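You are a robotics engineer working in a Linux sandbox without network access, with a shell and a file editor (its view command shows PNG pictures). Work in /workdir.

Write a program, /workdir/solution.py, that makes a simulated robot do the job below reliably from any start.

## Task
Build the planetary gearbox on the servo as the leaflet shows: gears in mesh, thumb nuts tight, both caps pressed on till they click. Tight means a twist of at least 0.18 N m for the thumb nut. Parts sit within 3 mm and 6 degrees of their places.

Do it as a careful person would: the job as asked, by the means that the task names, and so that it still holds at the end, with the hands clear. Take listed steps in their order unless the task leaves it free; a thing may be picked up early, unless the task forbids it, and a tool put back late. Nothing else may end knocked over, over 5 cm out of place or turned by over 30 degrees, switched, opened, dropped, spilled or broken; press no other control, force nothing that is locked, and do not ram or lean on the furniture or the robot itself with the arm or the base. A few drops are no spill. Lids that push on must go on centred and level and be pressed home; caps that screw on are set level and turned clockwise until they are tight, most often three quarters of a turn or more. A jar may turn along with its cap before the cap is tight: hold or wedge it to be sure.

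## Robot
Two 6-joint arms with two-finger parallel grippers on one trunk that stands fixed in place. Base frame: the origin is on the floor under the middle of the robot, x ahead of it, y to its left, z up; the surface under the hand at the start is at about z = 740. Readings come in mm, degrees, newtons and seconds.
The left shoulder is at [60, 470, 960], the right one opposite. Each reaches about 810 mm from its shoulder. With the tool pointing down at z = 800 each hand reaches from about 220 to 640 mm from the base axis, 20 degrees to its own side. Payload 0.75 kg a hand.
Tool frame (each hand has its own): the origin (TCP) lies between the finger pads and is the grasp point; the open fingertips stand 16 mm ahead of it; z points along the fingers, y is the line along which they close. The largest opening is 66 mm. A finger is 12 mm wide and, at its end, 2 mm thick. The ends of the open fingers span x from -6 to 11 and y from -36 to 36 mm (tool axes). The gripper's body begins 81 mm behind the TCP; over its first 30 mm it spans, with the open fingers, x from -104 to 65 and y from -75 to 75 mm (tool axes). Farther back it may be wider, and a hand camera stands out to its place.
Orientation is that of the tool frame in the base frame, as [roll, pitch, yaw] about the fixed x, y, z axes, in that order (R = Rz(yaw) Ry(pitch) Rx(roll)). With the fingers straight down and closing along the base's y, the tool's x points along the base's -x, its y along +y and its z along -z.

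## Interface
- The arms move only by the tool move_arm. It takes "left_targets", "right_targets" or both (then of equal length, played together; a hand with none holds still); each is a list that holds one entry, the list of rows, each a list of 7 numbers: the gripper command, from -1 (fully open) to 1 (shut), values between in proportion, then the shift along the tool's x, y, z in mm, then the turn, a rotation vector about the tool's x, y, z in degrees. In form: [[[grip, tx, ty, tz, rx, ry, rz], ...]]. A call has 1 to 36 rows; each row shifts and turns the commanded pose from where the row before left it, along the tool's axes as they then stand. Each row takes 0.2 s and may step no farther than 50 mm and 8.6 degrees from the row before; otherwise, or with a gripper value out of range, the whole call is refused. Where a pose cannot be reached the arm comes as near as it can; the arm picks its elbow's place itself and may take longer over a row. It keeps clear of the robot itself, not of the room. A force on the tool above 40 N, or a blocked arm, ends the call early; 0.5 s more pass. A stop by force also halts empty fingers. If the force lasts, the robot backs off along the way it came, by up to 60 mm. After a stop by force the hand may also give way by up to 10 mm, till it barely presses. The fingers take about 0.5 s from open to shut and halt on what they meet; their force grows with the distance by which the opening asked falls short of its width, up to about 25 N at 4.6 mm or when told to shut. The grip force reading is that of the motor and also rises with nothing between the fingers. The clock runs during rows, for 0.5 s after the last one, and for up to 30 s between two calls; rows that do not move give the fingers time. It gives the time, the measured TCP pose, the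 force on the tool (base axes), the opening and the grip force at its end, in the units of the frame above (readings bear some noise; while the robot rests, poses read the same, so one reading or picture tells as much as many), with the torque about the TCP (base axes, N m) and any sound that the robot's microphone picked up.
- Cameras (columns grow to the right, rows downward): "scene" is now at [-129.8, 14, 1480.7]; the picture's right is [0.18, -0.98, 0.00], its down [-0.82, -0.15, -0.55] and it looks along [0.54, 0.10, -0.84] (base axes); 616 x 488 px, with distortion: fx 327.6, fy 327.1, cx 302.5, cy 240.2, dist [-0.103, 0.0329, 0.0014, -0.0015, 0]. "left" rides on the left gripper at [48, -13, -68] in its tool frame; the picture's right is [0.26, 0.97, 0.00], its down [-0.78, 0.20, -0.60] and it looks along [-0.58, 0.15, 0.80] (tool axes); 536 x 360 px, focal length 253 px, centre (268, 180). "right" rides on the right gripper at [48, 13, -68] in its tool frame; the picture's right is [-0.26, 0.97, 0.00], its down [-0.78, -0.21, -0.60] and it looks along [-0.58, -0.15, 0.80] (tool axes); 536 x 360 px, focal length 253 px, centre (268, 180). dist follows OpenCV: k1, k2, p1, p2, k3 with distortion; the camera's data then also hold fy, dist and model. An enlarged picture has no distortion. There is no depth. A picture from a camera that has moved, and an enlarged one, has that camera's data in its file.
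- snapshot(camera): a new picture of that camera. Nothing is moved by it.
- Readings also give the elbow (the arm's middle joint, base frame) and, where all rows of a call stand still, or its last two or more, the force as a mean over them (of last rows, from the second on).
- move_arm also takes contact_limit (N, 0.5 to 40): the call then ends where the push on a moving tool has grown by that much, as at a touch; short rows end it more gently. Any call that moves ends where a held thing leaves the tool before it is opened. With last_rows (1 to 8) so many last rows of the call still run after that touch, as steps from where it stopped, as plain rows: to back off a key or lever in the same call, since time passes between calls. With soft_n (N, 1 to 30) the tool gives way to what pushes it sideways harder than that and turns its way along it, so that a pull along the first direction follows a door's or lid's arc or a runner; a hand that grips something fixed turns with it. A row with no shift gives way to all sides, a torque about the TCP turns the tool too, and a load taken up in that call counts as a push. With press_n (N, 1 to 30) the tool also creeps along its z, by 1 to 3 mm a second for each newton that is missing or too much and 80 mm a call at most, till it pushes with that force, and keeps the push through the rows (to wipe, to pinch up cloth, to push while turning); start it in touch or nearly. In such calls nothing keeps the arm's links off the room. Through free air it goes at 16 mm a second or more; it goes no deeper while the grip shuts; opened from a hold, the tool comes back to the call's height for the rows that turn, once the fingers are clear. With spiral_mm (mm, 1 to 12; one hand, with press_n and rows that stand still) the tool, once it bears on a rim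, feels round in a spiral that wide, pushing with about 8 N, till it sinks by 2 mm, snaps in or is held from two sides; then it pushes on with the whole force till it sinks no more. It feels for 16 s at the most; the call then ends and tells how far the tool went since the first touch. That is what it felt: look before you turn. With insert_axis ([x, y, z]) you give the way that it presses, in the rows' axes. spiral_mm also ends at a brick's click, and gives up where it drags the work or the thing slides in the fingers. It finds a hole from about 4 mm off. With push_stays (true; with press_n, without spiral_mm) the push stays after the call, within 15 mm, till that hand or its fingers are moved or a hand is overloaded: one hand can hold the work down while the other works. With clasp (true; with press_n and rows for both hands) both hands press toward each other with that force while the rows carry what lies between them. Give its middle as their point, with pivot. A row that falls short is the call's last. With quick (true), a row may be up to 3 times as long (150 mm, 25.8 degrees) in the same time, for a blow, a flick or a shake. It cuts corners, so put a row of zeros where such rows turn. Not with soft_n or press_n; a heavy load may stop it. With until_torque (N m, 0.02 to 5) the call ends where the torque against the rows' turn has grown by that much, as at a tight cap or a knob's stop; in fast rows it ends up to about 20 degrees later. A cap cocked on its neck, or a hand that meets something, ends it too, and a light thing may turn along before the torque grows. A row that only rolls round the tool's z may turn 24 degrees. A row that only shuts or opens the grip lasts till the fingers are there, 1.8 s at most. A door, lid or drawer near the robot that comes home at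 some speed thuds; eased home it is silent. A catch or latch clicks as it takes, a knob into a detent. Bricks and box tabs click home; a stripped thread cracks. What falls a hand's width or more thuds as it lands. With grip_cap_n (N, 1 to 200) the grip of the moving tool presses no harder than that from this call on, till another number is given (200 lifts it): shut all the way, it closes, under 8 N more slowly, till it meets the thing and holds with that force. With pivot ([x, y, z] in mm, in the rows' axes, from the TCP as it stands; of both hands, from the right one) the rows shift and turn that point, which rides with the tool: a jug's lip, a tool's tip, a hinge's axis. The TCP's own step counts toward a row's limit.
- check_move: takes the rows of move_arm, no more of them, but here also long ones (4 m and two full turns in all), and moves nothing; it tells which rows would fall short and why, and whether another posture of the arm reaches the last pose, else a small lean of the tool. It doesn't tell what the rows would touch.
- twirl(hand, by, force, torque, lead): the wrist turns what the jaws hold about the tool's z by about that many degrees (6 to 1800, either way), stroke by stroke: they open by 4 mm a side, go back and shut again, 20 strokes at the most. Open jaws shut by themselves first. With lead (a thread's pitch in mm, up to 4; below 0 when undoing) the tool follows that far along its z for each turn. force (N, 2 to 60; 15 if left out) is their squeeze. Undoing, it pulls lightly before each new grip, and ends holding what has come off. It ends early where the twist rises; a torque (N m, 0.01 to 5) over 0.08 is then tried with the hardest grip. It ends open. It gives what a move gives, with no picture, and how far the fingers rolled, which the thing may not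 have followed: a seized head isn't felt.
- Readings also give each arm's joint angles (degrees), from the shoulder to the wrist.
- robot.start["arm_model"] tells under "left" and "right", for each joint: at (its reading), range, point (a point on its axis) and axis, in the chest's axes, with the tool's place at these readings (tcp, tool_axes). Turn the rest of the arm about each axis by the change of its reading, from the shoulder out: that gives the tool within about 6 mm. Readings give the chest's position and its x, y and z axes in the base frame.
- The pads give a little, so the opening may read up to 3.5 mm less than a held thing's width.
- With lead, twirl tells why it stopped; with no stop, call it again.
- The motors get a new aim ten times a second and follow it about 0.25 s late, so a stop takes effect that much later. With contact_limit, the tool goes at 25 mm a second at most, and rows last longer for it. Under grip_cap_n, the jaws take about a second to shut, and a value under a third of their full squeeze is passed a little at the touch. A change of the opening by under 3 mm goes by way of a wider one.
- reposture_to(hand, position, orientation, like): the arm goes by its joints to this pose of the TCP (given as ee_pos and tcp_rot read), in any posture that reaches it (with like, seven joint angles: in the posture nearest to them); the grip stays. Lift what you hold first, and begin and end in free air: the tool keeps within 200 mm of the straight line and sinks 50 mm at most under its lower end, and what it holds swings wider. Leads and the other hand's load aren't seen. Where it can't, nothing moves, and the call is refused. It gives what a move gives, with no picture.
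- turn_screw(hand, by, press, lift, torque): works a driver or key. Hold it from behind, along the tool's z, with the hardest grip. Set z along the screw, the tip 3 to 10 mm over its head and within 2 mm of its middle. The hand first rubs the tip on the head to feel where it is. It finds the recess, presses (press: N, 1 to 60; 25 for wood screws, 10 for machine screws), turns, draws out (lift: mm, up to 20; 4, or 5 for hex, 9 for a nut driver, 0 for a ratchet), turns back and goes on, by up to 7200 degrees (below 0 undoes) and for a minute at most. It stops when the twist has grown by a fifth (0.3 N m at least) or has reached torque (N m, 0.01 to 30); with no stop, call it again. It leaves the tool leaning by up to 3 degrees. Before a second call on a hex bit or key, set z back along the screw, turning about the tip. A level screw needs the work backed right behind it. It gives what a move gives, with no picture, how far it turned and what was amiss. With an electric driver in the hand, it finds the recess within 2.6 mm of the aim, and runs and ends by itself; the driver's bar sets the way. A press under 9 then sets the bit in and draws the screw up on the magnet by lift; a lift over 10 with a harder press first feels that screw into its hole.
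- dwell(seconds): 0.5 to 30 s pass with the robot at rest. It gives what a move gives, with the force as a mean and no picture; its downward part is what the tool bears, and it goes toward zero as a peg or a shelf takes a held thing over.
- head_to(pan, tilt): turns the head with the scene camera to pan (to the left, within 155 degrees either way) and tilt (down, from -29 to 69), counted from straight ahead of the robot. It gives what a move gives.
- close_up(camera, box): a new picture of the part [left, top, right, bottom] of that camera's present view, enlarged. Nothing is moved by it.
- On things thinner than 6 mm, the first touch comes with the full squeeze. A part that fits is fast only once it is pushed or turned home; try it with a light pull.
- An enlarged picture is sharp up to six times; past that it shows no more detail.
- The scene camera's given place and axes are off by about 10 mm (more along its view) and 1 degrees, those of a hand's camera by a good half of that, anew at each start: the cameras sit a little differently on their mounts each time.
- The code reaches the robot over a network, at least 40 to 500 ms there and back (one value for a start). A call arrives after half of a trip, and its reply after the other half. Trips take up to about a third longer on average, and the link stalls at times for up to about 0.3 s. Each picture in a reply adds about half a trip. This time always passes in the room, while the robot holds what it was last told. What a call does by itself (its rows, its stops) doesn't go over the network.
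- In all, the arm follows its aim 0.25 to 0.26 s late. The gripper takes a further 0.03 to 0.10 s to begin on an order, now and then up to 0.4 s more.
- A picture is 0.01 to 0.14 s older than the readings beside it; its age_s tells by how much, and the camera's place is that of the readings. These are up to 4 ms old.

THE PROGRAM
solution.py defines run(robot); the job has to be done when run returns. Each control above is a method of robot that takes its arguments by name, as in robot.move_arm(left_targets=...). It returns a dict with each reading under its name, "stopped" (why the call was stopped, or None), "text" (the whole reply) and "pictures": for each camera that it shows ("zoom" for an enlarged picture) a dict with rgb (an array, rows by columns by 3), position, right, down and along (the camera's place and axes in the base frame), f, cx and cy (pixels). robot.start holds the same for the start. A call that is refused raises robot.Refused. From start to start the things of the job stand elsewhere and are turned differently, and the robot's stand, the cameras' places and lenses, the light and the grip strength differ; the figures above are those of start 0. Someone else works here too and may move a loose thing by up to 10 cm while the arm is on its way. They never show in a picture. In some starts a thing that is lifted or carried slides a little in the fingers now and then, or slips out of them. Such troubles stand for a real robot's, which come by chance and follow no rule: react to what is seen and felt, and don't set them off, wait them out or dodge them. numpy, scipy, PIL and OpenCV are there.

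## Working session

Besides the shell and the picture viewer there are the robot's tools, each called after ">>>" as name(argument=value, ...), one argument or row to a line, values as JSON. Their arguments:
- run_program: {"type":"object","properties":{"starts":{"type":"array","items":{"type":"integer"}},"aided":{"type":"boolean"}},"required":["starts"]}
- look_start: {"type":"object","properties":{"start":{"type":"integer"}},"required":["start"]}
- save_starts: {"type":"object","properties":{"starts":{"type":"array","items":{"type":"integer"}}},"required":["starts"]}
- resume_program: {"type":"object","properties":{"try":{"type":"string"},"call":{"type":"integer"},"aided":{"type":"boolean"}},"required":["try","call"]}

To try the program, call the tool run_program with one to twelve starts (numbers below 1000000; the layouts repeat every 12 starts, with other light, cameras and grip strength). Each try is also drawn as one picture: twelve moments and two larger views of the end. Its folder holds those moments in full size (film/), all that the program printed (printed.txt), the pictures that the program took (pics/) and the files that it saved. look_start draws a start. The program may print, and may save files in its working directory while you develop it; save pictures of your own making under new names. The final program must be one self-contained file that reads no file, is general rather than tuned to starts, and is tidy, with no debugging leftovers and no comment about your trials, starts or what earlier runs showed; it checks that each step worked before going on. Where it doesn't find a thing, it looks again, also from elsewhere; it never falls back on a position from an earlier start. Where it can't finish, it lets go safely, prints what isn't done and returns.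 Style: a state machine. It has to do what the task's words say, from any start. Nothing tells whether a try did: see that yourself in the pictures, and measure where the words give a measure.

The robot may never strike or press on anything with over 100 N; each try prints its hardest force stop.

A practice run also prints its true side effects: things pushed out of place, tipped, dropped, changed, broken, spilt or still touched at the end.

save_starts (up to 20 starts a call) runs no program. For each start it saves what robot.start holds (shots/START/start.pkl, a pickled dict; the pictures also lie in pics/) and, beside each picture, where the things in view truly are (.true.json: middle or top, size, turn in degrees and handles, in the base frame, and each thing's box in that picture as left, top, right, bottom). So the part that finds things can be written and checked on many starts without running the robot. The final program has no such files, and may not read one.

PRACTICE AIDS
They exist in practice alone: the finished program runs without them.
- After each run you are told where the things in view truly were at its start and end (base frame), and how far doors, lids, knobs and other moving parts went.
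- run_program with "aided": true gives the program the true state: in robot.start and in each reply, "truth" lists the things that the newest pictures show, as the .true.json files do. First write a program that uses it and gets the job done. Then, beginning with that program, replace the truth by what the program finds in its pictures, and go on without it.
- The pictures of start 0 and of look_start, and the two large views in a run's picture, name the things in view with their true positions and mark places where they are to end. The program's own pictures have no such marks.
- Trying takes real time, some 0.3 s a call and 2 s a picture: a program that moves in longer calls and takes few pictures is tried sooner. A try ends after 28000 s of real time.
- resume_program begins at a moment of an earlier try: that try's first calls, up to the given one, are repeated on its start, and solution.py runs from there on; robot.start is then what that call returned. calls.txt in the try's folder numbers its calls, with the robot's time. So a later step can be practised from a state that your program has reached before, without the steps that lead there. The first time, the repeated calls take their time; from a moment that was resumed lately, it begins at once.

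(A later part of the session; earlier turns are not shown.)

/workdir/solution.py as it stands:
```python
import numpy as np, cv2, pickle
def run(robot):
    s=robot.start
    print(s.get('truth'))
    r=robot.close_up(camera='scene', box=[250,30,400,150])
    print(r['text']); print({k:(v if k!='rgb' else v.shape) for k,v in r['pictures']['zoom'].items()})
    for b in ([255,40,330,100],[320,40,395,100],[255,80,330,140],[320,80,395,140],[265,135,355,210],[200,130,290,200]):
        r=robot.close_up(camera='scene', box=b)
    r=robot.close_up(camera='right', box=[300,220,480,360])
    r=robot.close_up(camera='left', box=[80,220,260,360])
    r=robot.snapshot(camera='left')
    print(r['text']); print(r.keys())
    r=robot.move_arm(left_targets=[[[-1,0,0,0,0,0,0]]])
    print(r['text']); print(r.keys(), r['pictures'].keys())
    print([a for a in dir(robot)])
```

View /tmp/m.png

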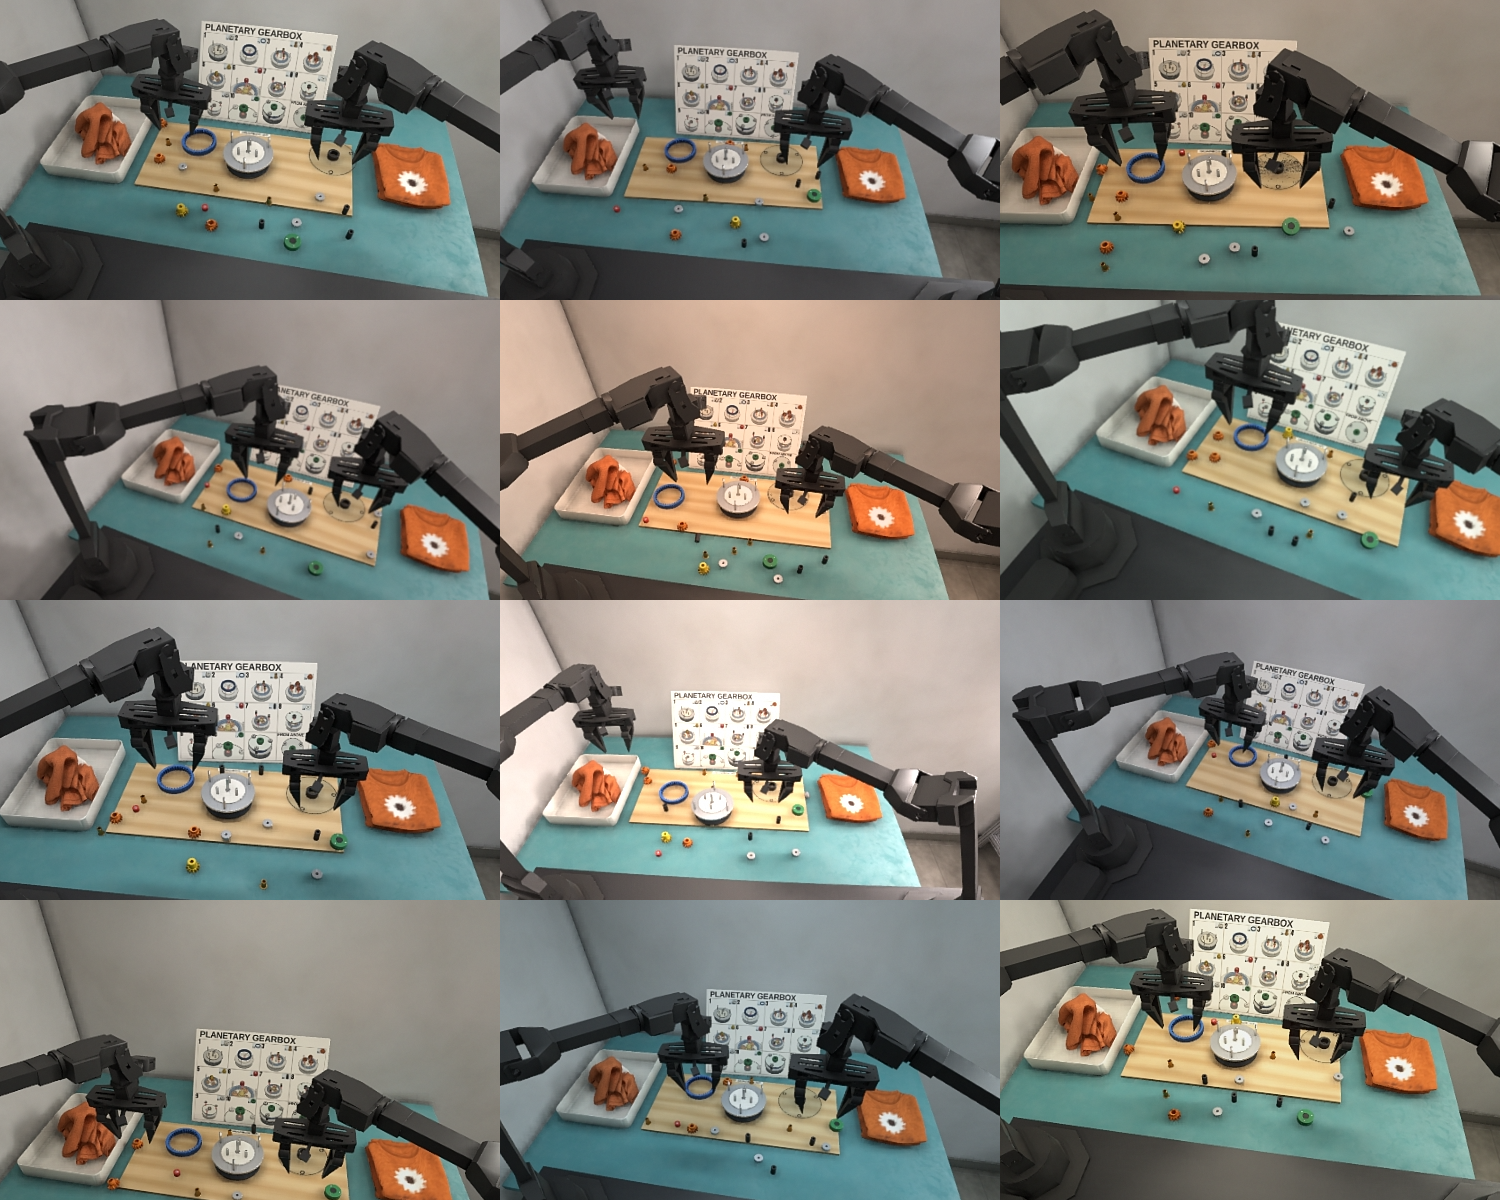

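```bash
cd /workdir; mkdir -p dev; cat > dev/base0.py <<'EOF'
import numpy as np, cv2, pickle, time, os, sys
from scipy.spatial.transform import Rotation as Rot
np.set_printoptions(precision=2, suppress=True, linewidth=200)
def R_of(rpy): return Rot.from_euler('xyz', rpy, degrees=True).as_matrix()
def down(yaw): return Rot.from_euler('z', yaw, degrees=True).as_matrix() @ np.diag([-1.,1,-1])
LOG=[]
class Arm:
    def __init__(s, robot, side):
        s.robot, s.side = robot, side
        s.read(robot.start); s.cp, s.cR = s.p.copy(), s.R.copy(); s.g=-1
    def read(s, r):
        s.p=np.array(r[s.side+'_ee_pos']); s.R=R_of(r[s.side+'_tcp_rot']); s.q=np.array(r[s.side+'_joint angles']); s.f=np.array(r[s.side+'_wrist_force']); s.w=r[s.side+'_width']; s.last=r
    def rows(s, p, R, step=30, ang=8, n=1):
        rv=Rot.from_matrix(s.cR.T@R).as_rotvec()
        n=max(n,int(np.ceil(np.linalg.norm(p-s.cp)/step)), int(np.ceil(np.degrees(np.linalg.norm(rv))/ang)))
        out=[]; d=(p-s.cp)/n; Rc=s.cR
        for i in range(n):
            out.append([s.g]+list(Rc.T@d)+list(np.degrees(rv/n))); Rc=Rc@Rot.from_rotvec(rv/n).as_matrix()
        return [[float(v) for v in r] for r in out]
    def send(s, rows, **k):
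        r=s.robot.move_arm(**{s.side+'_targets':[rows]}, **k); s.read(r); return r
    def go(s, p, R=None, g=None, still=0, step=30, n=1, **k):
        p=np.array(p,float); R=s.cR if R is None else R
        if g is not None: s.g=g
        r=s.send(s.rows(p,R,step=step,n=n)+[[s.g,0,0,0,0,0,0]]*still, **k); s.cp, s.cR = p, R
        print(s.side,'t',r['time_s'],'cmd',p,'err',s.p-p,'rot',np.degrees(Rot.from_matrix(s.R@R.T).as_rotvec()),'f',s.f,'q',s.q, r['stopped'] or '')
        return r
    def snap(s, box=None, tag=''):
        r=s.robot.snapshot(camera=s.side) if box is None else s.robot.close_up(camera=s.side, box=box)
        pic=list(r['pictures'].values())[0]
        LOG.append(dict(tag=tag,side=s.side,p=s.p,R=s.R,q=s.q,w=s.w,cp=s.cp,cR=s.cR,pic=pic,box=box,truth=r.get('truth')))
        return pic
def save(): pickle.dump(LOG,open('log.pkl','wb'))
EOF
cat dev/base0.py - > solution.py <<'EOF'
def run(robot):
    t0=time.time()
    print(os.getcwd(), os.path.exists('/workdir/dev'), os.cpu_count(), sys.version)
    L=Arm(robot,'left'); Rr=Arm(robot,'right')
    Rr.go([300,-250,1000],down(0))
    L.go([500,120,950],down(0)); L.snap()
    for i in range(3): L.go(L.cp)
    for d in ([1,0,0],)*8+([-1,0,0],)*12+([0,1,0],)*8+([0,-1,0],)*12+([0,0,1],)*8+([0,0,-1],)*12:
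        L.go(L.cp+d)
    print(time.time()-t0)
    L.go([540,120,900],down(0)); L.snap(); L.snap([178,100,358,220])
    print(time.time()-t0)
    L.go([540,120,900],down(0),g=1,still=3); L.snap()
    L.go([540,120,900],down(-60),g=-1,still=3); L.snap()
    L.go([540,120,900],down(60),g=-1,still=3); L.snap()
    L.go([540,120,900],down(-120),g=-1,still=3); L.snap()
    print(time.time()-t0)
    save()
EOF
```

```text
(no output)
```

>>> run_program(
  starts=[0],
  aided=true,
)

```text
start 0: the program ran to its end; ended at 81 s after 77 calls; force stops 0; side effects: none; picture: runs/003_start0/film.png
truly, at the start (base frame, mm): gearbox servo middle [540.0, 120.0, 794.0], turned -90.0 degrees; ring gear middle [594.0, 287.0, 758.0], turned -74.0 degrees; flanged bush middle [575.0, 384.0, 760.0], turned 61.0 degrees; planet gear middle [661.0, 434.0, 760.0], turned 39.0 degrees; flanged bush middle [401.0, 37.0, 760.0], turned 143.0 degrees; planet gear middle [503.0, 389.0, 760.0], turned -86.0 degrees; flanged bush middle [419.0, 191.0, 760.0], turned 179.0 degrees; planet gear middle [301.0, 177.0, 751.0], turned 35.0 degrees; sun gear middle [331.0, 268.0, 755.0], turned 149.0 degrees; spacer sleeve middle [334.0, -185.0, 755.0], turned -152.0 degrees; spacer sleeve middle [324.0, 46.0, 755.0], turned 76.0 degrees; spacer sleeve middle [405.0, -172.0, 764.0], turned -119.0 degrees; gearbox cover middle [609.0, -134.0, 760.0], turned -93.0 degrees; magnet cap middle [355.0, 209.0, 747.0], turned -4.0 degrees; thumb nut middle [481.0, 308.0, 756.0], turned 139.0 degrees; thumb nut middle [348.0, -45.0, 747.0], turned 89.0 degrees
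truly, at the end (base frame, mm): gearbox servo middle [540.0, 120.0, 794.0], turned -90.0 degrees; ring gear middle [594.0, 287.0, 758.0], turned -74.0 degrees; flanged bush middle [401.0, 37.0, 760.0], turned 143.0 degrees; flanged bush middle [419.0, 191.0, 760.0], turned 179.0 degrees; planet gear middle [301.0, 177.0, 751.0], turned 35.0 degrees; sun gear middle [331.0, 268.0, 755.0], turned 149.0 degrees; spacer sleeve middle [334.0, -185.0, 755.0], turned -152.0 degrees; spacer sleeve middle [324.0, 46.0, 755.0], turned 76.0 degrees; spacer sleeve middle [405.0, -172.0, 764.0], turned -119.0 degrees; gearbox cover middle [609.0, -134.0, 760.0], turned -93.0 degrees; magnet cap middle [355.0, 209.0, 747.0], turned -4.0 degrees; thumb nut middle [481.0, 308.0, 756.0], turned 139.0 degrees; thumb nut middle [348.0, -45.0, 747.0], turned 89.0 degrees; thumb nut middle [440.0, -101.0, 756.0], turned -2.0 degrees; encoder cap middle [288.0, -40.0, 748.0], turned -41.0 degrees; gearbox kit board middle [540.0, 120.0, 744.0], turned -90.0 degrees
 [496. 116. 958.] err [ 1.7 -0.1  0.2] rot [ 0.3  0.1 -0.1] f [-4.8  3.3 -1.3] q [ 39.   50.1   0.   30.1  -0.1 100.1  38.9] 
left t 52.7 cmd [496. 116. 957.] err [ 1.9 -0.6 -0.9] rot [ 0.3  0.2 -0.1] f [ 2.1 -1.1  2.1] q [39.  50.2  0.  30.3 -0.1 99.9 38.9] 
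left t 53.6 cmd [496. 116. 956.] err [ 1.6 -0.3 -4.3] rot [ 0.5  0.4 -0.1] f [ 3.1 -2.9  0.5] q [39.  50.3  0.  31.  -0.1 99.4 38.9] 
left t 54.6 cmd [496. 116. 955.] err [ 1.8 -0.5 -3.4] rot [ 0.5  0.4 -0.1] f [ 3.  -2.8  1.2] q [39.  50.3  0.  31.1 -0.1 99.3 38.9] 
left t 55.5 cmd [496. 116. 954.] err [ 1.9 -0.6 -2.9] rot [ 0.4  0.3 -0.1] f [ 2.9 -2.4  1.8] q [39.  50.3  0.  31.1 -0.1 99.2 38.9] 
left t 56.4 cmd [496. 116. 953.] err [ 1.9 -0.6 -2. ] rot [ 0.4  0.3 -0.1] f [ 3.1 -2.1  1. ] q [39.  50.3  0.  31.2 -0.1 99.2 38.9] 
left t 57.3 cmd [496. 116. 952.] err [ 1.3 -0.3 -6.5] rot [ 0.7  0.7 -0.1] f [ 3.1 -3.6  1.7] q [39.  50.3  0.  32.1 -0.1 98.6 38.9] 
left t 58.3 cmd [496. 116. 951.] err [ 1.4 -0.5 -6.9] rot [ 0.8  0.7 -0.1] f [ 4.  -3.4  0.6] q [39.1 50.3  0.  32.3 -0.1 98.4 38.9] 
left t 59.2 cmd [496. 116. 950.] err [ 1.4 -0.5 -5.9] rot [ 0.7  0.7 -0.1] f [ 2.7 -2.2  1.5] q [39.1 50.3  0.  32.4 -0.1 98.3 38.9] 
left t 60.1 cmd [496. 116. 949.] err [ 2.  -0.6 -5.4] rot [ 0.6  0.6 -0.1] f [ 2.9 -2.5  1.5] q [39.1 50.3  0.  32.5 -0.1 98.1 38.9] 
left t 61.0 cmd [496. 116. 948.] err [ 1.8 -0.9 -6.3] rot [ 0.7  0.6 -0.1] f [ 4.3 -2.3  1.2] q [39.1 50.3  0.  32.8 -0.1 97.8 38.9] 
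left t 62.1 cmd [496. 116. 947.] err [ 1.3 -0.3 -8.9] rot [ 0.9   0.9  -0.11] f [ 3.9 -3.3  0.4] q [39.1 50.4  0.  33.5 -0.1 97.5 38.9] 
left t 63.0 cmd [496. 116. 946.] err [ 1.7 -0.7 -8.6] rot [ 0.8   0.8  -0.11] f [ 4.1 -3.9  1. ] q [39.1 50.4  0.  33.6 -0.1 97.2 38.9] 
75.88949918746948
left t 64.3 cmd [540. 120. 900.] err [-10.   -0.2   6. ] rot [0.4 0.3 0.1] f [-1.3  0.2  0.6] q [ 36.7  63.3   0.   14.4  -0.1 102.9  36.7] 
79.5532820224762
left t 66.9 cmd [540. 120. 900.] err [-9.8 -0.4  6.2] rot [0.3 0.3 0.1] f [-1.3  0.2  0. ] q [ 36.7  63.3   0.   14.3  -0.1 102.8  36.7] 
left t 70.2 cmd [540. 120. 900.] err [-9.7 -0.5 -1.2] rot [0.54 0.66 0.  ] f [ 1.1 -0.5 -1.4] q [ 36.7  65.    0.   12.4  -0.1 103.5 -23.3] 
left t 74.8 cmd [540. 120. 900.] err [-9.4 -1.4  0.5] rot [ 0.3   0.52 -0.7 ] f [ 0.6 -0.8 -0.5] q [ 36.7  64.7   0.   12.6   0.1 103.3  96. ] 
left t 81.0 cmd [540. 120. 900.] err [-9.4 -0.7 -1.7] rot [ 0.49  0.64 -0.2 ] f [-0.6 -0.2 -0.9] q [ 36.7  65.2   0.   12.    0.  103.6 -83.6] 
104.056325674057
```

```bash
cd /workdir; cut -c1-170 runs/003_start0/printed.txt | head -56; ls runs/003_start0 runs/003_start0/pics; python3 -c "
import cv2,glob,numpy as np
f=sorted(glob.glob('runs/003_start0/pics/0[0-9]*_*.png'))[3:]
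ims=[cv2.imread(x) for x in f]; print(f)
while len(ims)%3: ims.append(ims[0]*0)
cv2.imwrite('/tmp/m.png',np.vstack([np.hstack(ims[i:i+3]) for i in range(0,len(ims),3)]))"
```

```text
/workdir/runs/003_start0 True 2 3.13.15 (main, Aug  5 2026, 12:25:43) [GCC 15.3.0]
right t 1.9 cmd [ 300. -250. 1000.] err [2.7 2.  0.3] rot [-0.2  0.4  0.1] f [1.1 2.4 0.4] q [ 42.3  -4.3   0.  106.5   0.2  78.2  42.2] 
left t 4.0 cmd [500. 120. 950.] err [0.2 0.4 1.6] rot [ 0.3  0.3 -0.2] f [-3.2  3.3 -1. ] q [38.5 49.4  0.  32.6  0.  98.4 38.2] 
left t 5.2 cmd [500. 120. 950.] err [ 1.2 -0.5  2.4] rot [ 0.2  0.2 -0.2] f [-3.9  3.3 -1. ] q [38.5 49.9  0.  31.6  0.  98.8 38.2] 
left t 6.2 cmd [500. 120. 950.] err [ 1.3 -0.6  2.5] rot [ 0.2  0.1 -0.2] f [-5.   3.  -1.4] q [38.5 49.9  0.  31.5  0.  98.8 38.2] 
left t 7.1 cmd [500. 120. 950.] err [ 1.3 -0.7  2.5] rot [ 0.2  0.1 -0.2] f [-4.1  3.1 -1.4] q [38.5 49.9  0.  31.5  0.  98.8 38.2] 
left t 8.0 cmd [501. 120. 950.] err [ 0.3 -0.7  2.3] rot [ 0.2  0.2 -0.2] f [-3.9  3.5 -1.5] q [38.5 50.   0.  31.4  0.  98.9 38.2] 
left t 8.9 cmd [502. 120. 950.] err [ 0.  -1.2  2.5] rot [ 0.2  0.1 -0.2] f [-4.   3.1 -1.2] q [38.5 50.3  0.  30.7  0.  99.2 38.2] 
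left t 9.9 cmd [503. 120. 950.] err [-0.5 -1.6  2.4] rot [ 0.2  0.1 -0.2] f [-4.5  3.2 -1.9] q [38.5 50.8  0.  29.9  0.  99.6 38.2] 
left t 10.8 cmd [504. 120. 950.] err [-1.  -2.   2.1] rot [ 0.2  0.2 -0.2] f [-3.4  2.4 -1.9] q [ 38.5  51.2   0.   29.1   0.  100.   38.2] 
left t 11.7 cmd [505. 120. 950.] err [-1.2 -1.8  1.8] rot [ 0.2  0.2 -0.2] f [-5.1  3.2 -1.2] q [ 38.4  51.5   0.   28.5   0.  100.2  38.2] 
left t 12.6 cmd [506. 120. 950.] err [-0.9 -1.8  2. ] rot [ 0.2  0.1 -0.2] f [-4.8  3.1 -1.7] q [ 38.3  51.9   0.   27.8  -0.1 100.5  38.1] 
left t 13.6 cmd [507. 120. 950.] err [-0.8 -1.6  1.1] rot [ 0.2  0.1 -0.2] f [-4.4  3.4 -1. ] q [ 38.3  52.3   0.   27.3  -0.1 100.7  38. ] 
left t 14.5 cmd [508. 120. 950.] err [-0.9 -1.4  0.8] rot [ 0.2  0.2 -0.2] f [-3.9  3.1 -1.5] q [ 38.2  52.9   0.   26.1  -0.1 101.3  38. ] 
left t 15.4 cmd [507. 120. 950.] err [ 0.3 -1.5 -0.4] rot [ 0.3  0.2 -0.1] f [ 2.2 -1.8  1.2] q [ 38.2  53.    0.   26.1  -0.1 101.2  38. ] 
left t 16.4 cmd [506. 120. 950.] err [ 1.2 -1.1 -2.9] rot [ 0.4  0.4 -0.1] f [ 0.3 -1.3  0.7] q [ 38.2  53.1   0.   26.5  -0.1 101.1  38. ] 
left t 17.4 cmd [505. 120. 950.] err [  0.6   0.  -13.7] rot [ 1.1   1.3  -0.11] f [ 5.4 -3.9  0.5] q [ 38.2  53.3   0.   28.3  -0.1 100.2  38. ] 
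left t 18.3 cmd [504. 120. 950.] err [  1.5   0.  -13.3] rot [ 1.1   1.2  -0.11] f [ 5.5 -3.9  1.1] q [ 38.2  53.2   0.   28.4  -0.1 100.1  38. ] 
left t 19.2 cmd [503. 120. 950.] err [  2.2   0.3 -13.5] rot [ 1.1   1.2  -0.21] f [ 6.3 -4.8  1.1] q [38.2 52.8  0.  29.1 -0.1 99.7 38. ] 
left t 20.1 cmd [502. 120. 950.] err [  2.    0.2 -12.3] rot [ 1.    1.1  -0.11] f [ 5.4 -3.4  1.2] q [38.3 52.1  0.  30.3 -0.1 99.2 38.1] 
left t 21.1 cmd [501. 120. 950.] err [  2.2  -0.2 -13.3] rot [ 1.1   1.2  -0.11] f [ 5.1 -4.6  0.3] q [38.4 51.9  0.  30.9 -0.1 98.9 38.2] 
left t 22.0 cmd [500. 120. 950.] err [  2.4  -0.2 -13.5] rot [ 1.1   1.2  -0.21] f [ 6.1 -4.3  0.5] q [38.4 51.6  0.  31.4 -0.1 98.7 38.2] 
left t 22.9 cmd [499. 120. 950.] err [  2.1   0.9 -12.9] rot [ 1.    1.1  -0.21] f [ 5.8 -5.1  0.3] q [38.4 50.6  0.  33.3 -0.1 97.7 38.2] 
left t 23.9 cmd [498. 120. 950.] err [  2.1  -0.1 -14.1] rot [ 1.1   1.2  -0.21] f [ 5.7 -4.2  0.4] q [38.5 50.5  0.  33.6 -0.1 97.5 38.3] 
left t 24.8 cmd [497. 120. 950.] err [  1.3   0.4 -13.6] rot [ 1.1   1.2  -0.11] f [ 5.2 -5.1  0.4] q [38.6 49.9  0.  34.7 -0.1 97.1 38.4] 
left t 25.7 cmd [496. 120. 950.] err [  1.9   0.6 -13.1] rot [ 1.1   1.2  -0.11] f [ 5.5 -4.6  0.7] q [38.6 49.7  0.  35.  -0.1 97.  38.4] 
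left t 26.8 cmd [496. 121. 950.] err [  1.1   0.5 -11.9] rot [ 1.1   1.2  -0.11] f [ 4.4 -4.8  0. ] q [38.6 49.   0.  36.  -0.1 96.6 38.4] 
left t 27.7 cmd [496. 122. 950.] err [  1.   -0.5 -11.7] rot [ 1.    1.1  -0.11] f [ 3.3 -3.   0. ] q [38.6 49.   0.  36.  -0.1 96.6 38.4] 
left t 28.7 cmd [496. 123. 950.] err [  0.8  -1.4 -12. ] rot [ 1.    1.1  -0.11] f [ 5.8 -4.6  1.5] q [38.6 48.9  0.  36.3 -0.1 96.4 38.4] 
left t 29.6 cmd [496. 124. 950.] err [ -0.1  -1.6 -12.7] rot [ 1.1   1.2  -0.11] f [ 6.  -4.5  0. ] q [38.6 48.4  0.  37.3 -0.1 95.9 38.4] 
left t 30.5 cmd [496. 125. 950.] err [ -0.5  -2.3 -13.1] rot [ 1.1   1.2  -0.21] f [ 3.9 -3.2 -0.3] q [38.6 48.2  0.  37.8 -0.1 95.6 38.4] 
left t 31.4 cmd [496. 126. 950.] err [ -0.1  -1.7 -12.9] rot [ 1.    1.2  -0.21] f [ 3.  -3.6  0.8] q [38.4 47.9  0.  38.3 -0.1 95.4 38.2] 
left t 32.4 cmd [496. 127. 950.] err [  0.1  -1.4 -13. ] rot [ 1.1   1.2  -0.11] f [ 5.1 -4.2  0.7] q [38.3 47.6  0.  38.8 -0.1 95.1 38.1] 
left t 33.3 cmd [496. 128. 950.] err [ -0.9  -1.7 -13.2] rot [ 1.    1.1  -0.11] f [ 5.4 -4.6  1.7] q [38.3 47.1  0.  39.9 -0.1 94.6 38.1] 
left t 34.2 cmd [496. 127. 950.] err [ -1.1  -0.5 -13.2] rot [ 1.    1.1  -0.21] f [ 0.3 -0.1 -1.5] q [38.3 47.   0.  40.  -0.1 94.5 38.1] 
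left t 35.1 cmd [496. 126. 950.] err [ -1.1   0.5 -12.8] rot [ 1.    1.1  -0.21] f [ 0.3 -0.2 -1.4] q [38.3 47.   0.  40.  -0.1 94.5 38.1] 
left t 36.0 cmd [496. 125. 950.] err [ 0.   0.5 -6.6] rot [ 0.7  0.7 -0.2] f [-2.   2.5 -1.2] q [38.3 46.9  0.  39.  -0.1 95.1 38.1] 
left t 37.0 cmd [496. 124. 950.] err [ 0.   1.5 -6.4] rot [ 0.6  0.6 -0.2] f [-2.2  2.4 -0.2] q [38.3 46.9  0.  38.9 -0.1 95.1 38.1] 
left t 37.9 cmd [496. 123. 950.] err [ 0.6  1.3 -0.3] rot [ 0.3  0.2 -0.1] f [-3.4  2.2 -1.7] q [38.4 46.8  0.  37.9 -0.1 95.7 38.2] 
left t 38.8 cmd [496. 122. 950.] err [1.1 0.7 1.2] rot [ 0.2  0.1 -0.2] f [-3.6  2.9 -0.9] q [38.5 47.2  0.  36.9 -0.1 96.1 38.3] 
left t 39.8 cmd [496. 121. 950.] err [1.  0.4 1.3] rot [ 0.2  0.1 -0.2] f [-4.5  3.4 -1.2] q [38.6 47.5  0.  36.3 -0.1 96.4 38.4] 
left t 40.7 cmd [496. 120. 950.] err [0.8 1.2 1.5] rot [ 0.2  0.1 -0.1] f [-4.1  4.  -1.4] q [38.6 47.6  0.  36.2 -0.1 96.5 38.4] 
left t 41.6 cmd [496. 119. 950.] err [0.5 0.7 1.5] rot [ 0.3  0.1 -0.2] f [-4.6  2.7 -2. ] q [38.8 47.9  0.  35.5 -0.1 96.9 38.6] 
left t 42.5 cmd [496. 118. 950.] err [0.6 0.8 1.3] rot [ 0.3  0.1 -0.1] f [-4.9  3.5 -2. ] q [38.9 48.2  0.  34.9 -0.1 97.1 38.7] 
left t 43.5 cmd [496. 117. 950.] err [0.6 1.6 1.4] rot [ 0.2  0.1 -0.1] f [-2.6  1.8  0.1] q [38.9 48.3  0.  34.8 -0.1 97.2 38.7] 
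left t 44.4 cmd [496. 116. 950.] err [1.5 1.6 0.4] rot [ 0.2  0.1 -0.1] f [-4.4  4.5 -1.5] q [38.9 48.9  0.  33.9 -0.1 97.5 38.7] 
left t 45.3 cmd [496. 116. 951.] err [1.9 1.4 0.7] rot [ 0.2  0.1 -0.1] f [-4.8  3.8 -1. ] q [38.9 49.   0.  33.5 -0.1 97.8 38.7] 
left t 46.2 cmd [496. 116. 952.] err [2.  1.1 0.6] rot [ 0.2  0.1 -0.1] f [-4.7  4.3 -1. ] q [38.9 49.2  0.  32.9 -0.1 98.2 38.7] 
left t 47.2 cmd [496. 116. 953.] err [1.1 0.3 0. ] rot [ 0.2  0.1 -0.1] f [-2.1  2.1 -0.3] q [39.  49.2  0.  32.7 -0.1 98.3 38.8] 
left t 48.1 cmd [496. 116. 954.] err [ 1.1  0.2 -0.3] rot [ 0.3  0.1 -0.1] f [-3.7  3.5 -1.3] q [39.  49.3  0.  32.4 -0.1 98.6 38.9] 
left t 49.0 cmd [496. 116. 955.] err [ 1.2  0.  -1.3] rot [ 0.3  0.1 -0.1] f [-1.5  1.8  0.1] q [39.  49.4  0.  32.2 -0.1 98.6 38.9] 
left t 49.9 cmd [496. 116. 956.] err [ 1.5  0.2 -0.4] rot [ 0.2  0.1 -0.1] f [-4.4  3.3 -1.8] q [39.  49.6  0.  31.6 -0.1 99.1 38.9] 
left t 50.9 cmd [496. 116. 957.] err [ 1.5 -0.2 -0.1] rot [ 0.2  0.1 -0.1] f [-5.   2.7 -2. ] q [39.  49.8  0.  30.9 -0.1 99.6 38.9] 
left t 51.8 cmd [496. 116. 958.] err [ 1.7 -0.1  0.2] rot [ 0.3  0.1 -0.1] f [-4.8  3.3 -1.3] q [ 39.   50.1   0.   30.1  -0.1 100.1  38.9] 
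left t 52.7 cmd [496. 116. 957.] err [ 1.9 -0.6 -0.9] rot [ 0.3  0.2 -0.1] f [ 2.1 -1.1  2.1] q [39.  50.2  0.  30.3 -0.1 99.9 38.9] 
left t 53.6 cmd [496. 116. 956.] err [ 1.6 -0.3 -4.3] rot [ 0.5  0.4 -0.1] f [ 3.1 -2.9  0.5] q [39.  50.3  0.  31.  -0.1 99.4 38.9] 
runs/003_start0:
calls.txt
film
film.png
log.pkl
pics
printed.txt
solution.py

runs/003_start0/pics:
000_left.json
000_left.png
000_right.json
000_right.png
000_scene.json
000_scene.png
003_left.json
003_left.png
079_left.json
079_left.png
080_zoom.json
080_zoom.png
083_left.json
083_left.png
085_left.json
085_left.png
088_left.json
088_left.png
091_left.json
091_left.png
['runs/003_start0/pics/003_left.png', 'runs/003_start0/pics/079_left.png', 'runs/003_start0/pics/080_zoom.png', 'runs/003_start0/pics/083_left.png', 'runs/003_start0/pics/085_left.png', 'runs/003_start0/pics/088_left.png', 'runs/003_start0/pics/091_left.png']
```

View /tmp/m.png

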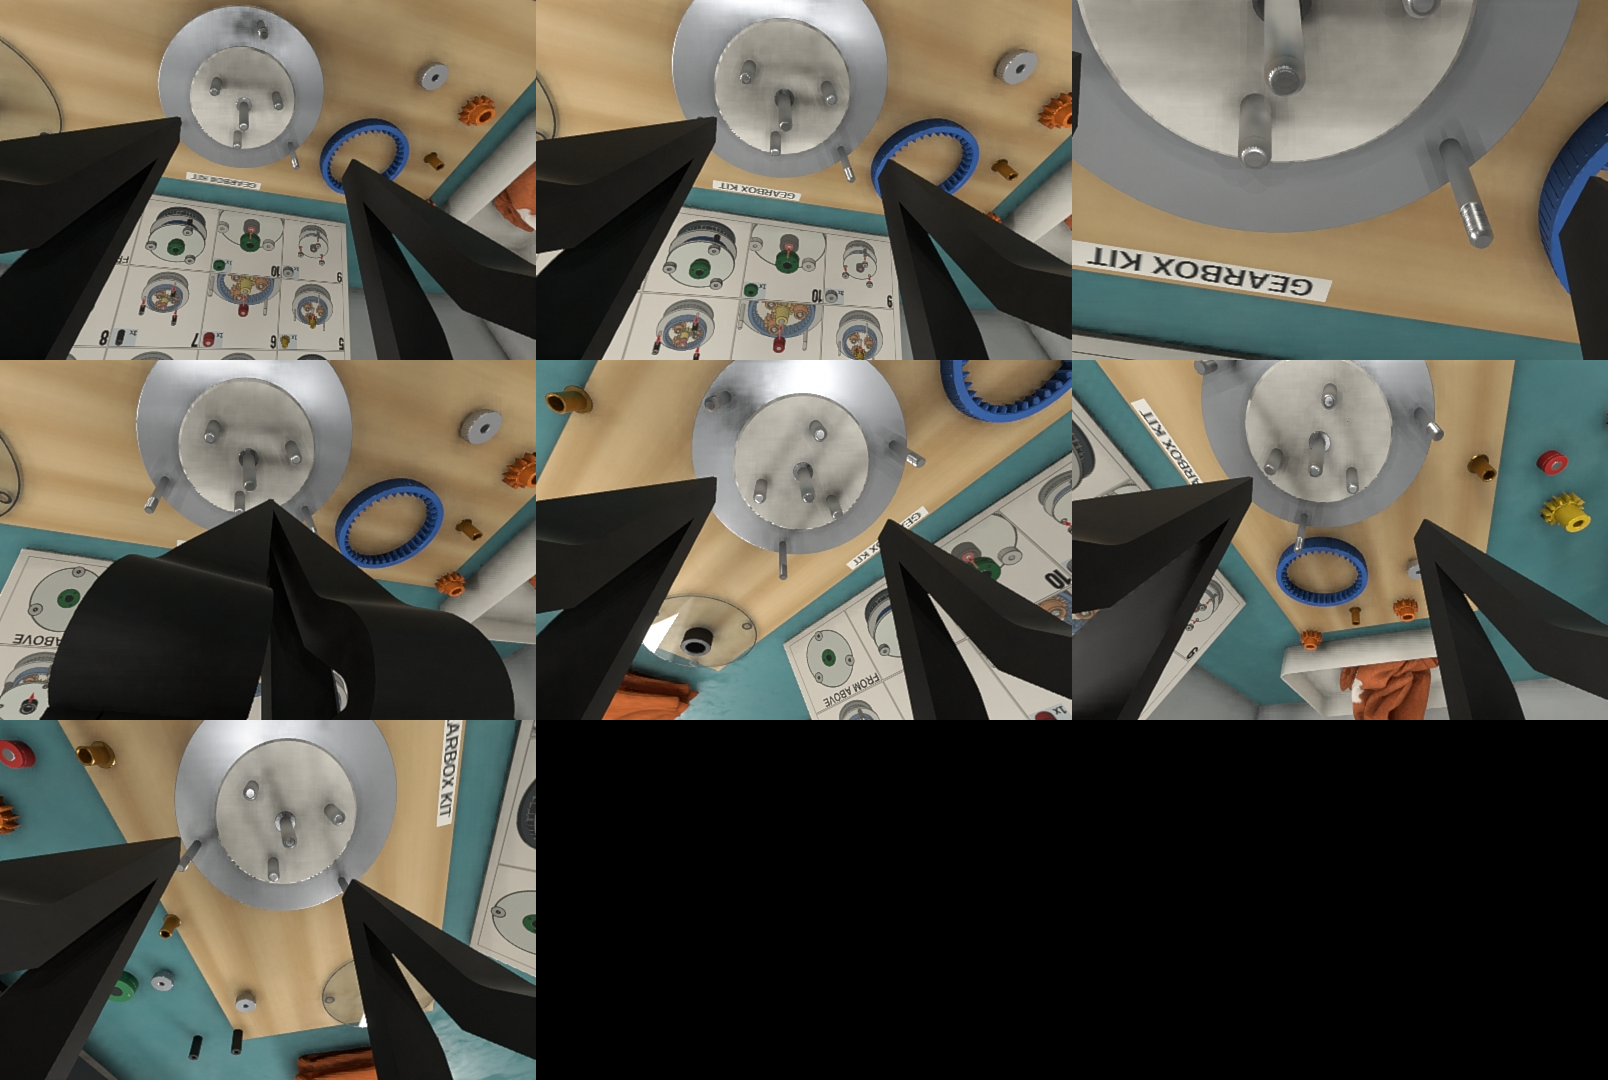

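```bash
cd /workdir
cat > dev/k0.py <<'EOF'
import pickle,numpy as np
from scipy.spatial.transform import Rotation as Rot
np.set_printoptions(precision=2,suppress=True,linewidth=200)
def fk(m,q):
    R=np.eye(3);t=np.zeros(3)
    for j in range(7):
        a=np.array(m['axis'][j]);p=np.array(m['point'][j])
        if not a.any(): continue
        Rj=Rot.from_rotvec(a/np.linalg.norm(a)*np.radians(q[j]-m['at'][j])).as_matrix()
        t=t+R@(p-Rj@p);R=R@Rj
    return R@np.array(m['tcp'])+t+[0,0,960],R@np.array(m['tool_axes']).T
if __name__=='__main__':
  for i in (0,1,2,3):
    s=pickle.load(open(f'shots/{i}/start.pkl','rb'))
    for side in('left','right'):
        m=s['arm_model'][side];P=np.array(m['point'])
        p,R=fk(m,[0]*7)
        Rr=Rot.from_euler('xyz',s[side+'_tcp_rot'],degrees=True).as_matrix(); pic=s['pictures'][side]
        print(i,side,np.linalg.norm(P[3]-P[1]).round(2),np.linalg.norm(P[5]-P[3]).round(2),np.linalg.norm(m['tcp']-P[5]).round(2),p,R.ravel(),'cam',Rr.T@(pic['position']-s[side+'_ee_pos']),(Rr.T@pic['along']*100),(Rr.T@pic['right']*100))
  s=pickle.load(open(f'shots/0/start.pkl','rb'))
  for e in pickle.load(open('runs/003_start0/log.pkl','rb')):
    p,R=fk(s['arm_model']['left'],e['q']);print(p-e['p'],np.degrees(Rot.from_matrix(R@e['R'].T).as_rotvec()))
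  import json
  for i in range(12):
    th=json.load(open(f'shots/{i}/pics/000_scene.true.json'))['things']
    print(i,[(t['name'].split()[-1][:3] if 'gear ' in t['name']+' ' and 0 else t['name'][:2]+t['name'].split()[-1][:2],int(np.hypot(t['centre'][0]-60,t['centre'][1]-470)),int(np.hypot(t['centre'][0]-60,t['centre'][1]+470))) for t in th if min(np.hypot(t['centre'][0]-60,t['centre'][1]-470),np.hypot(t['centre'][0]-60,t['centre'][1]+470))>585 or 'servo' in t['name']])
EOF
python3 dev/k0.py
```

```text
0 left 305.82 300.02 199.73 [ 119.36  470.   1759.72] [ 1.  0. -0. -0.  1. -0.  0.  0.  1.] cam [ 48.12 -12.06 -69.15] [-57.62  15.26  80.3 ] [25.44 96.71 -0.12]
0 right 305.83 300.0 199.72 [ 119.48 -469.97 1759.69] [ 1. -0. -0.  0.  1.  0.  0.  0.  1.] cam [ 48.02  12.03 -66.84] [-57.6  -15.29  80.29] [-25.68  96.65  -0.01]
1 left 305.84 300.04 199.72 [ 119.36  470.   1759.76] [ 1.  0. -0. -0.  1. -0.  0.  0.  1.] cam [ 48.32 -12.42 -69.08] [-57.68  15.16  80.28] [25.59 96.67  0.12]
1 right 305.9 300.0 199.73 [ 119.6  -470.   1759.77] [ 1. -0. -0.  0.  1. -0.  0. -0.  1.] cam [ 47.54  11.53 -66.76] [-57.65 -15.44  80.24] [-25.67  96.64   0.15]
2 left 305.88 300.0 199.72 [ 119.56  470.04 1759.74] [ 1.  0. -0. -0.  1. -0.  0. -0.  1.] cam [ 47.15 -13.14 -68.73] [-57.68  15.16  80.27] [25.55 96.68  0.11]
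2 right 305.86 300.01 199.73 [ 119.43 -469.99 1759.76] [ 1. -0. -0.  0.  1.  0.  0. -0.  1.] cam [ 46.84  12.61 -66.9 ] [-57.73 -15.33  80.2 ] [-25.62  96.66   0.04]
3 left 305.83 299.95 199.72 [ 119.5   470.02 1759.64] [ 1.  0. -0. -0.  1.  0.  0. -0.  1.] cam [ 47.9  -12.16 -69.03] [-57.65  15.37  80.26] [25.58 96.67 -0.14]
3 right 305.89 300.01 199.74 [ 119.53 -470.1  1759.79] [ 1. -0. -0.  0.  1. -0.  0. -0.  1.] cam [ 47.96  11.83 -66.87] [-57.63 -15.28  80.28] [-25.63  96.66  -0.01]
[-0.11 -0.35  0.5 ] [-0.06 -0.03 -0.05]
[-0.03  0.43 -0.14] [ 0.03  0.08 -0.03]
[-0.03  0.43 -0.14] [ 0.03  0.08 -0.03]
[0.23 0.28 0.16] [ 0.01 -0.08 -0.03]
[ 0.36  0.1  -0.18] [ 0.03 -0.02  0.07]
[0.07 0.29 0.18] [0.01 0.   0.03]
[ 0.06 -0.2   0.3 ] [-0.05  0.03 -0.05]
0 [('gese', 594, 760), ('plge', 602, 1085), ('geco', 816, 643)]
1 [('gese', 602, 766), ('flbu', 717, 794), ('plge', 694, 842), ('geco', 767, 682), ('thnu', 589, 589)]
2 [('gese', 594, 760), ('spsl', 693, 804), ('geco', 758, 669), ('maca', 649, 908)]
3 [('gese', 566, 732), ('plge', 671, 867), ('plge', 700, 1117), ('spsl', 688, 772), ('geco', 763, 679), ('thnu', 848, 617)]
4 [('gese', 594, 760), ('plge', 694, 836), ('plge', 672, 1112), ('geco', 756, 690)]
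5 [('gese', 594, 760), ('flbu', 714, 778), ('suge', 666, 903), ('spsl', 677, 607), ('geco', 758, 669)]
6 [('gese', 590, 748), ('plge', 706, 1144), ('spsl', 669, 848), ('spsl', 740, 773), ('geco', 786, 620), ('thnu', 613, 610)]
7 [('gese', 537, 740), ('flbu', 613, 812), ('plge', 622, 1106), ('flbu', 737, 812), ('geco', 772, 678)]
8 [('gese', 594, 760), ('plge', 635, 1115), ('spsl', 680, 835), ('geco', 758, 669)]
9 [('gese', 594, 760), ('plge', 607, 1080), ('flbu', 665, 865), ('spsl', 724, 833), ('geco', 758, 669)]
10 [('gese', 594, 760), ('plge', 682, 1125), ('flbu', 652, 594), ('flbu', 706, 840), ('plge', 650, 891), ('suge', 598, 1046), ('geco', 758, 669)]
11 [('gese', 594, 760), ('flbu', 662, 671), ('plge', 717, 1099), ('suge', 687, 854), ('geco', 822, 636), ('maca', 647, 900)]
```

```bash
cd /workdir; python3 -c "
import pickle,json,cv2,numpy as np
ims=[]
for i in range(6):
    s=pickle.load(open(f'shots/{i}/start.pkl','rb'))
    for c in ('left','right'):
        ims.append(s['pictures'][c]['rgb'][:,:,::-1])
m=np.vstack([np.hstack([ims[r*3+k] for k in range(3)]) for r in range(4)])
cv2.imwrite('/tmp/m.png',m)
"
```

```text
(no output)
```

View /tmp/m.png

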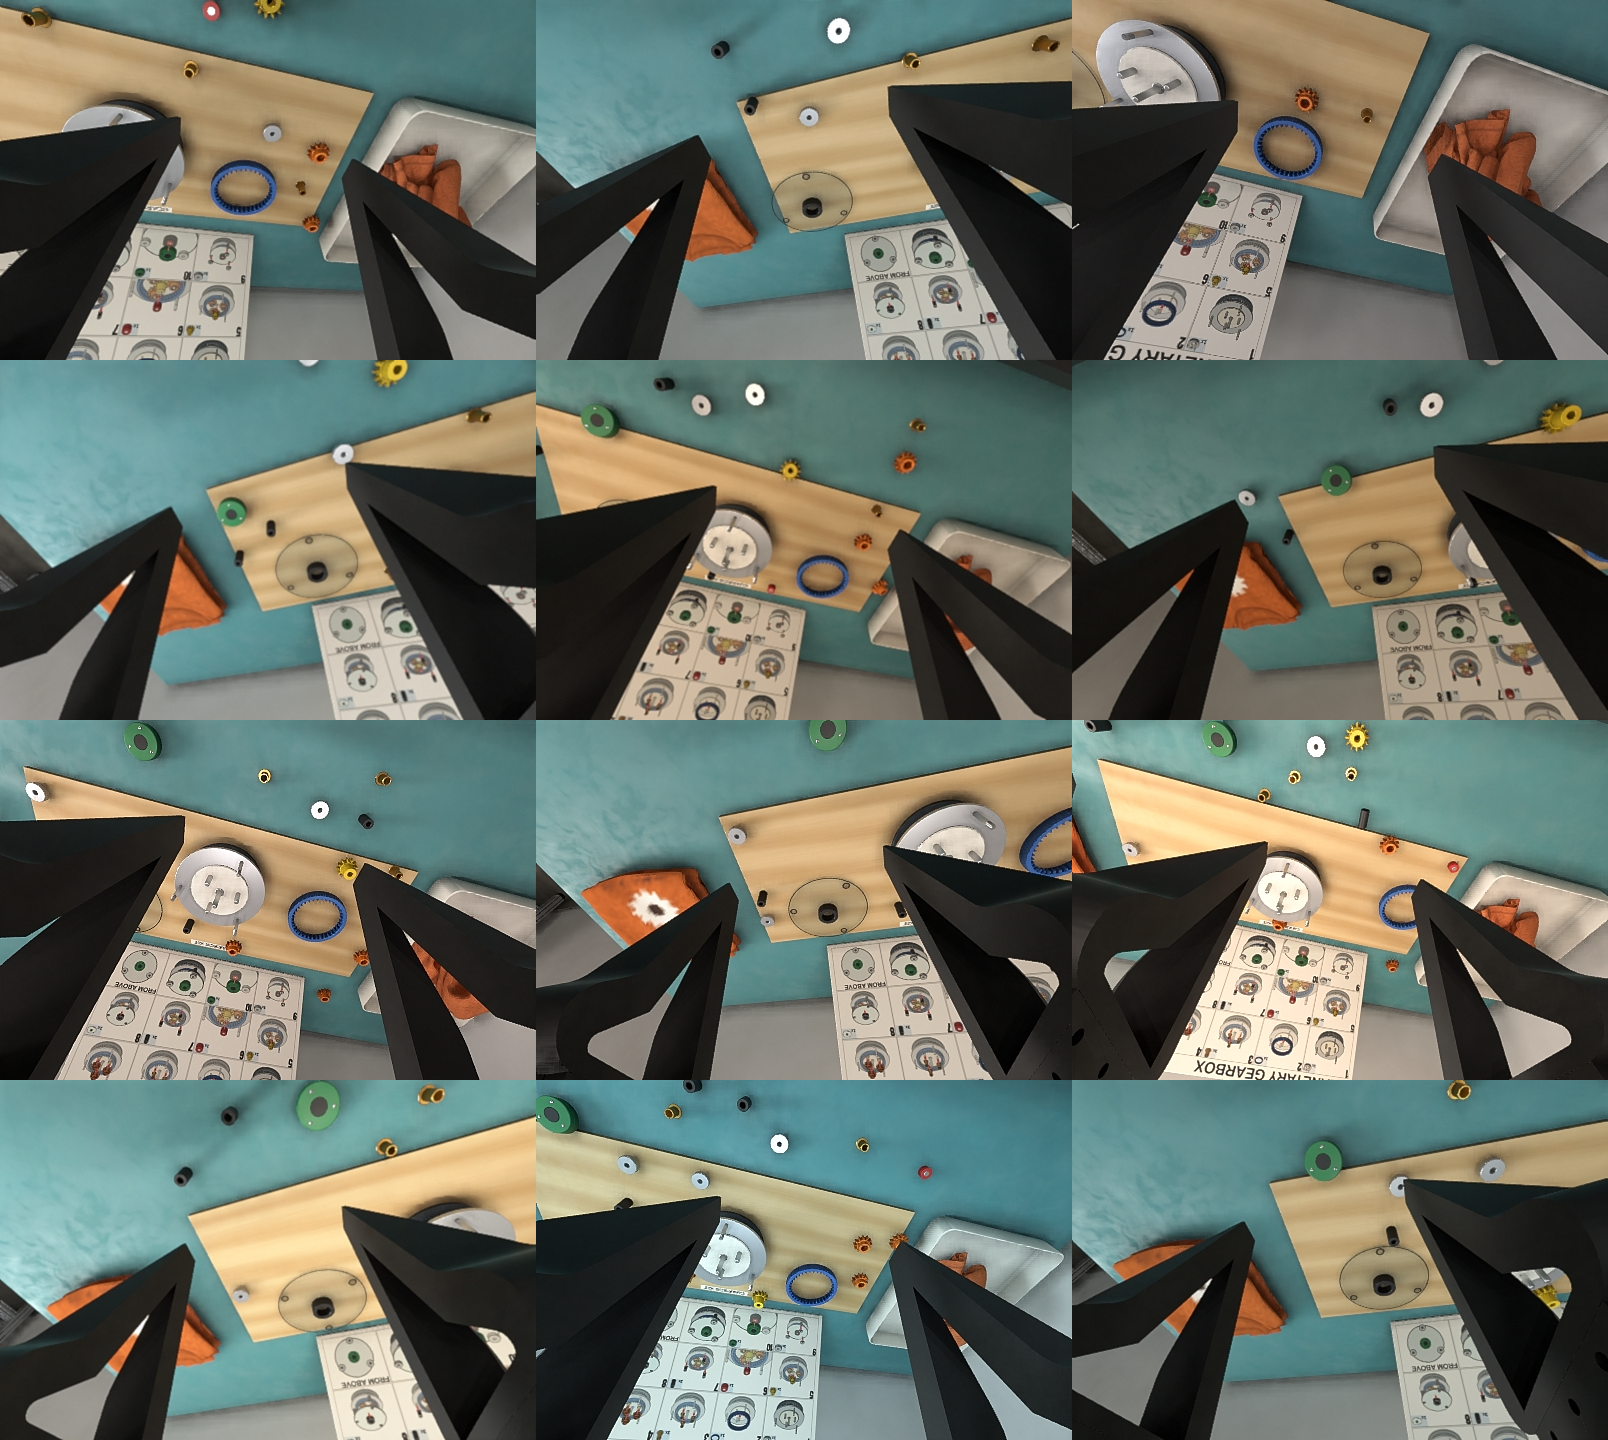

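```bash
cd /workdir; cat >> dev/base0.py <<'EOF'
SH={'left':np.array([60.,470,960]),'right':np.array([60.,-470,960])}
def pose(side,p,tilt=0,yaw=0):
    d=np.array(p)-SH[side]; az=np.degrees(np.arctan2(d[1],d[0]))+yaw
    return Rot.from_euler('z',az,degrees=True).as_matrix()@Rot.from_euler('y',-tilt,degrees=True).as_matrix()@np.diag([-1.,1,-1])
def aim(A,p,dist,tilt=0,yaw=0,**k):
    R=pose(A.side,p,tilt,yaw); al=np.array([-.577,.152 if A.side=='left' else -.152,.803])
    return A.go(np.array(p)-R@al*(dist-84)+[0,0,5],R,**k)
def truth(start):
    import json
    th={}
    for c in ('scene','left','right'):
        for t in start.get('truth',[]): th[(t['name'],tuple(t['centre']))]=t
    return list(th.values())
EOF
cat dev/base0.py - > solution.py <<'EOF'
def run(robot):
    t0=time.time()
    print(time.ctime())
    L=Arm(robot,'left'); Rr=Arm(robot,'right')
    th=truth(robot.start)
    S=np.array([t for t in th if 'servo' in t['name']][0]['centre'])
    Rr.go([330,-250,950],pose('right',[330,-250,950]))
    L.go([330,300,950],pose('left',[330,300,950]))
    for A in (L,Rr):
        for g in (-1,-0.4,0.2,0.8,-1):
            A.go(A.cp,g=g,still=3); A.snap(tag='fing'); 
            if g in (-1,0.2): A.snap([134,60,402,240],tag='fingz')
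    for tilt,yaw,dist in ((0,0,200),(20,0,200),(40,0,200),(0,50,200),(0,-50,200),(15,-30,200),(15,30,200)):
        aim(L,S+[0,0,15],dist,tilt,yaw); L.snap(tag='servo'); L.snap([134,70,402,250],tag='servoz')
    done=set()
    for t in sorted(th,key=lambda t:np.linalg.norm(np.array(t['centre'])-[330,200,750])):
        c=np.array(t['centre'])
        if t['name'] in done or 'servo' in t['name'] or 'cover' in t['name'] or c[1]<30: continue
        done.add(t['name'])
        for tilt in (0,35):
            aim(L,c,(170 if tilt==0 else 200)+(60 if 'ring' in t['name'] else 0),tilt); L.snap(tag='wide'); L.snap([198,133,338,227] if 'ring' not in t['name'] else [178,120,358,240],tag=t['name'])
    L.go([330,300,950],pose('left',[330,300,950]))
    for c,n in [(t['centre'],t['name']) for t in th if 'cover' in t['name']]+[([288,-40,748],'green'),([348,-45,747],'nut')]:
        for tilt in (10,35):
            aim(Rr,c,200+(60 if 'cover' in n else 0),tilt); Rr.snap(tag='wide'); Rr.snap([198,133,338,227] if 'cover' not in n else [168,110,368,250],tag=n)
    print(time.time()-t0)
    save()
EOF
```

```text
(no output)
```

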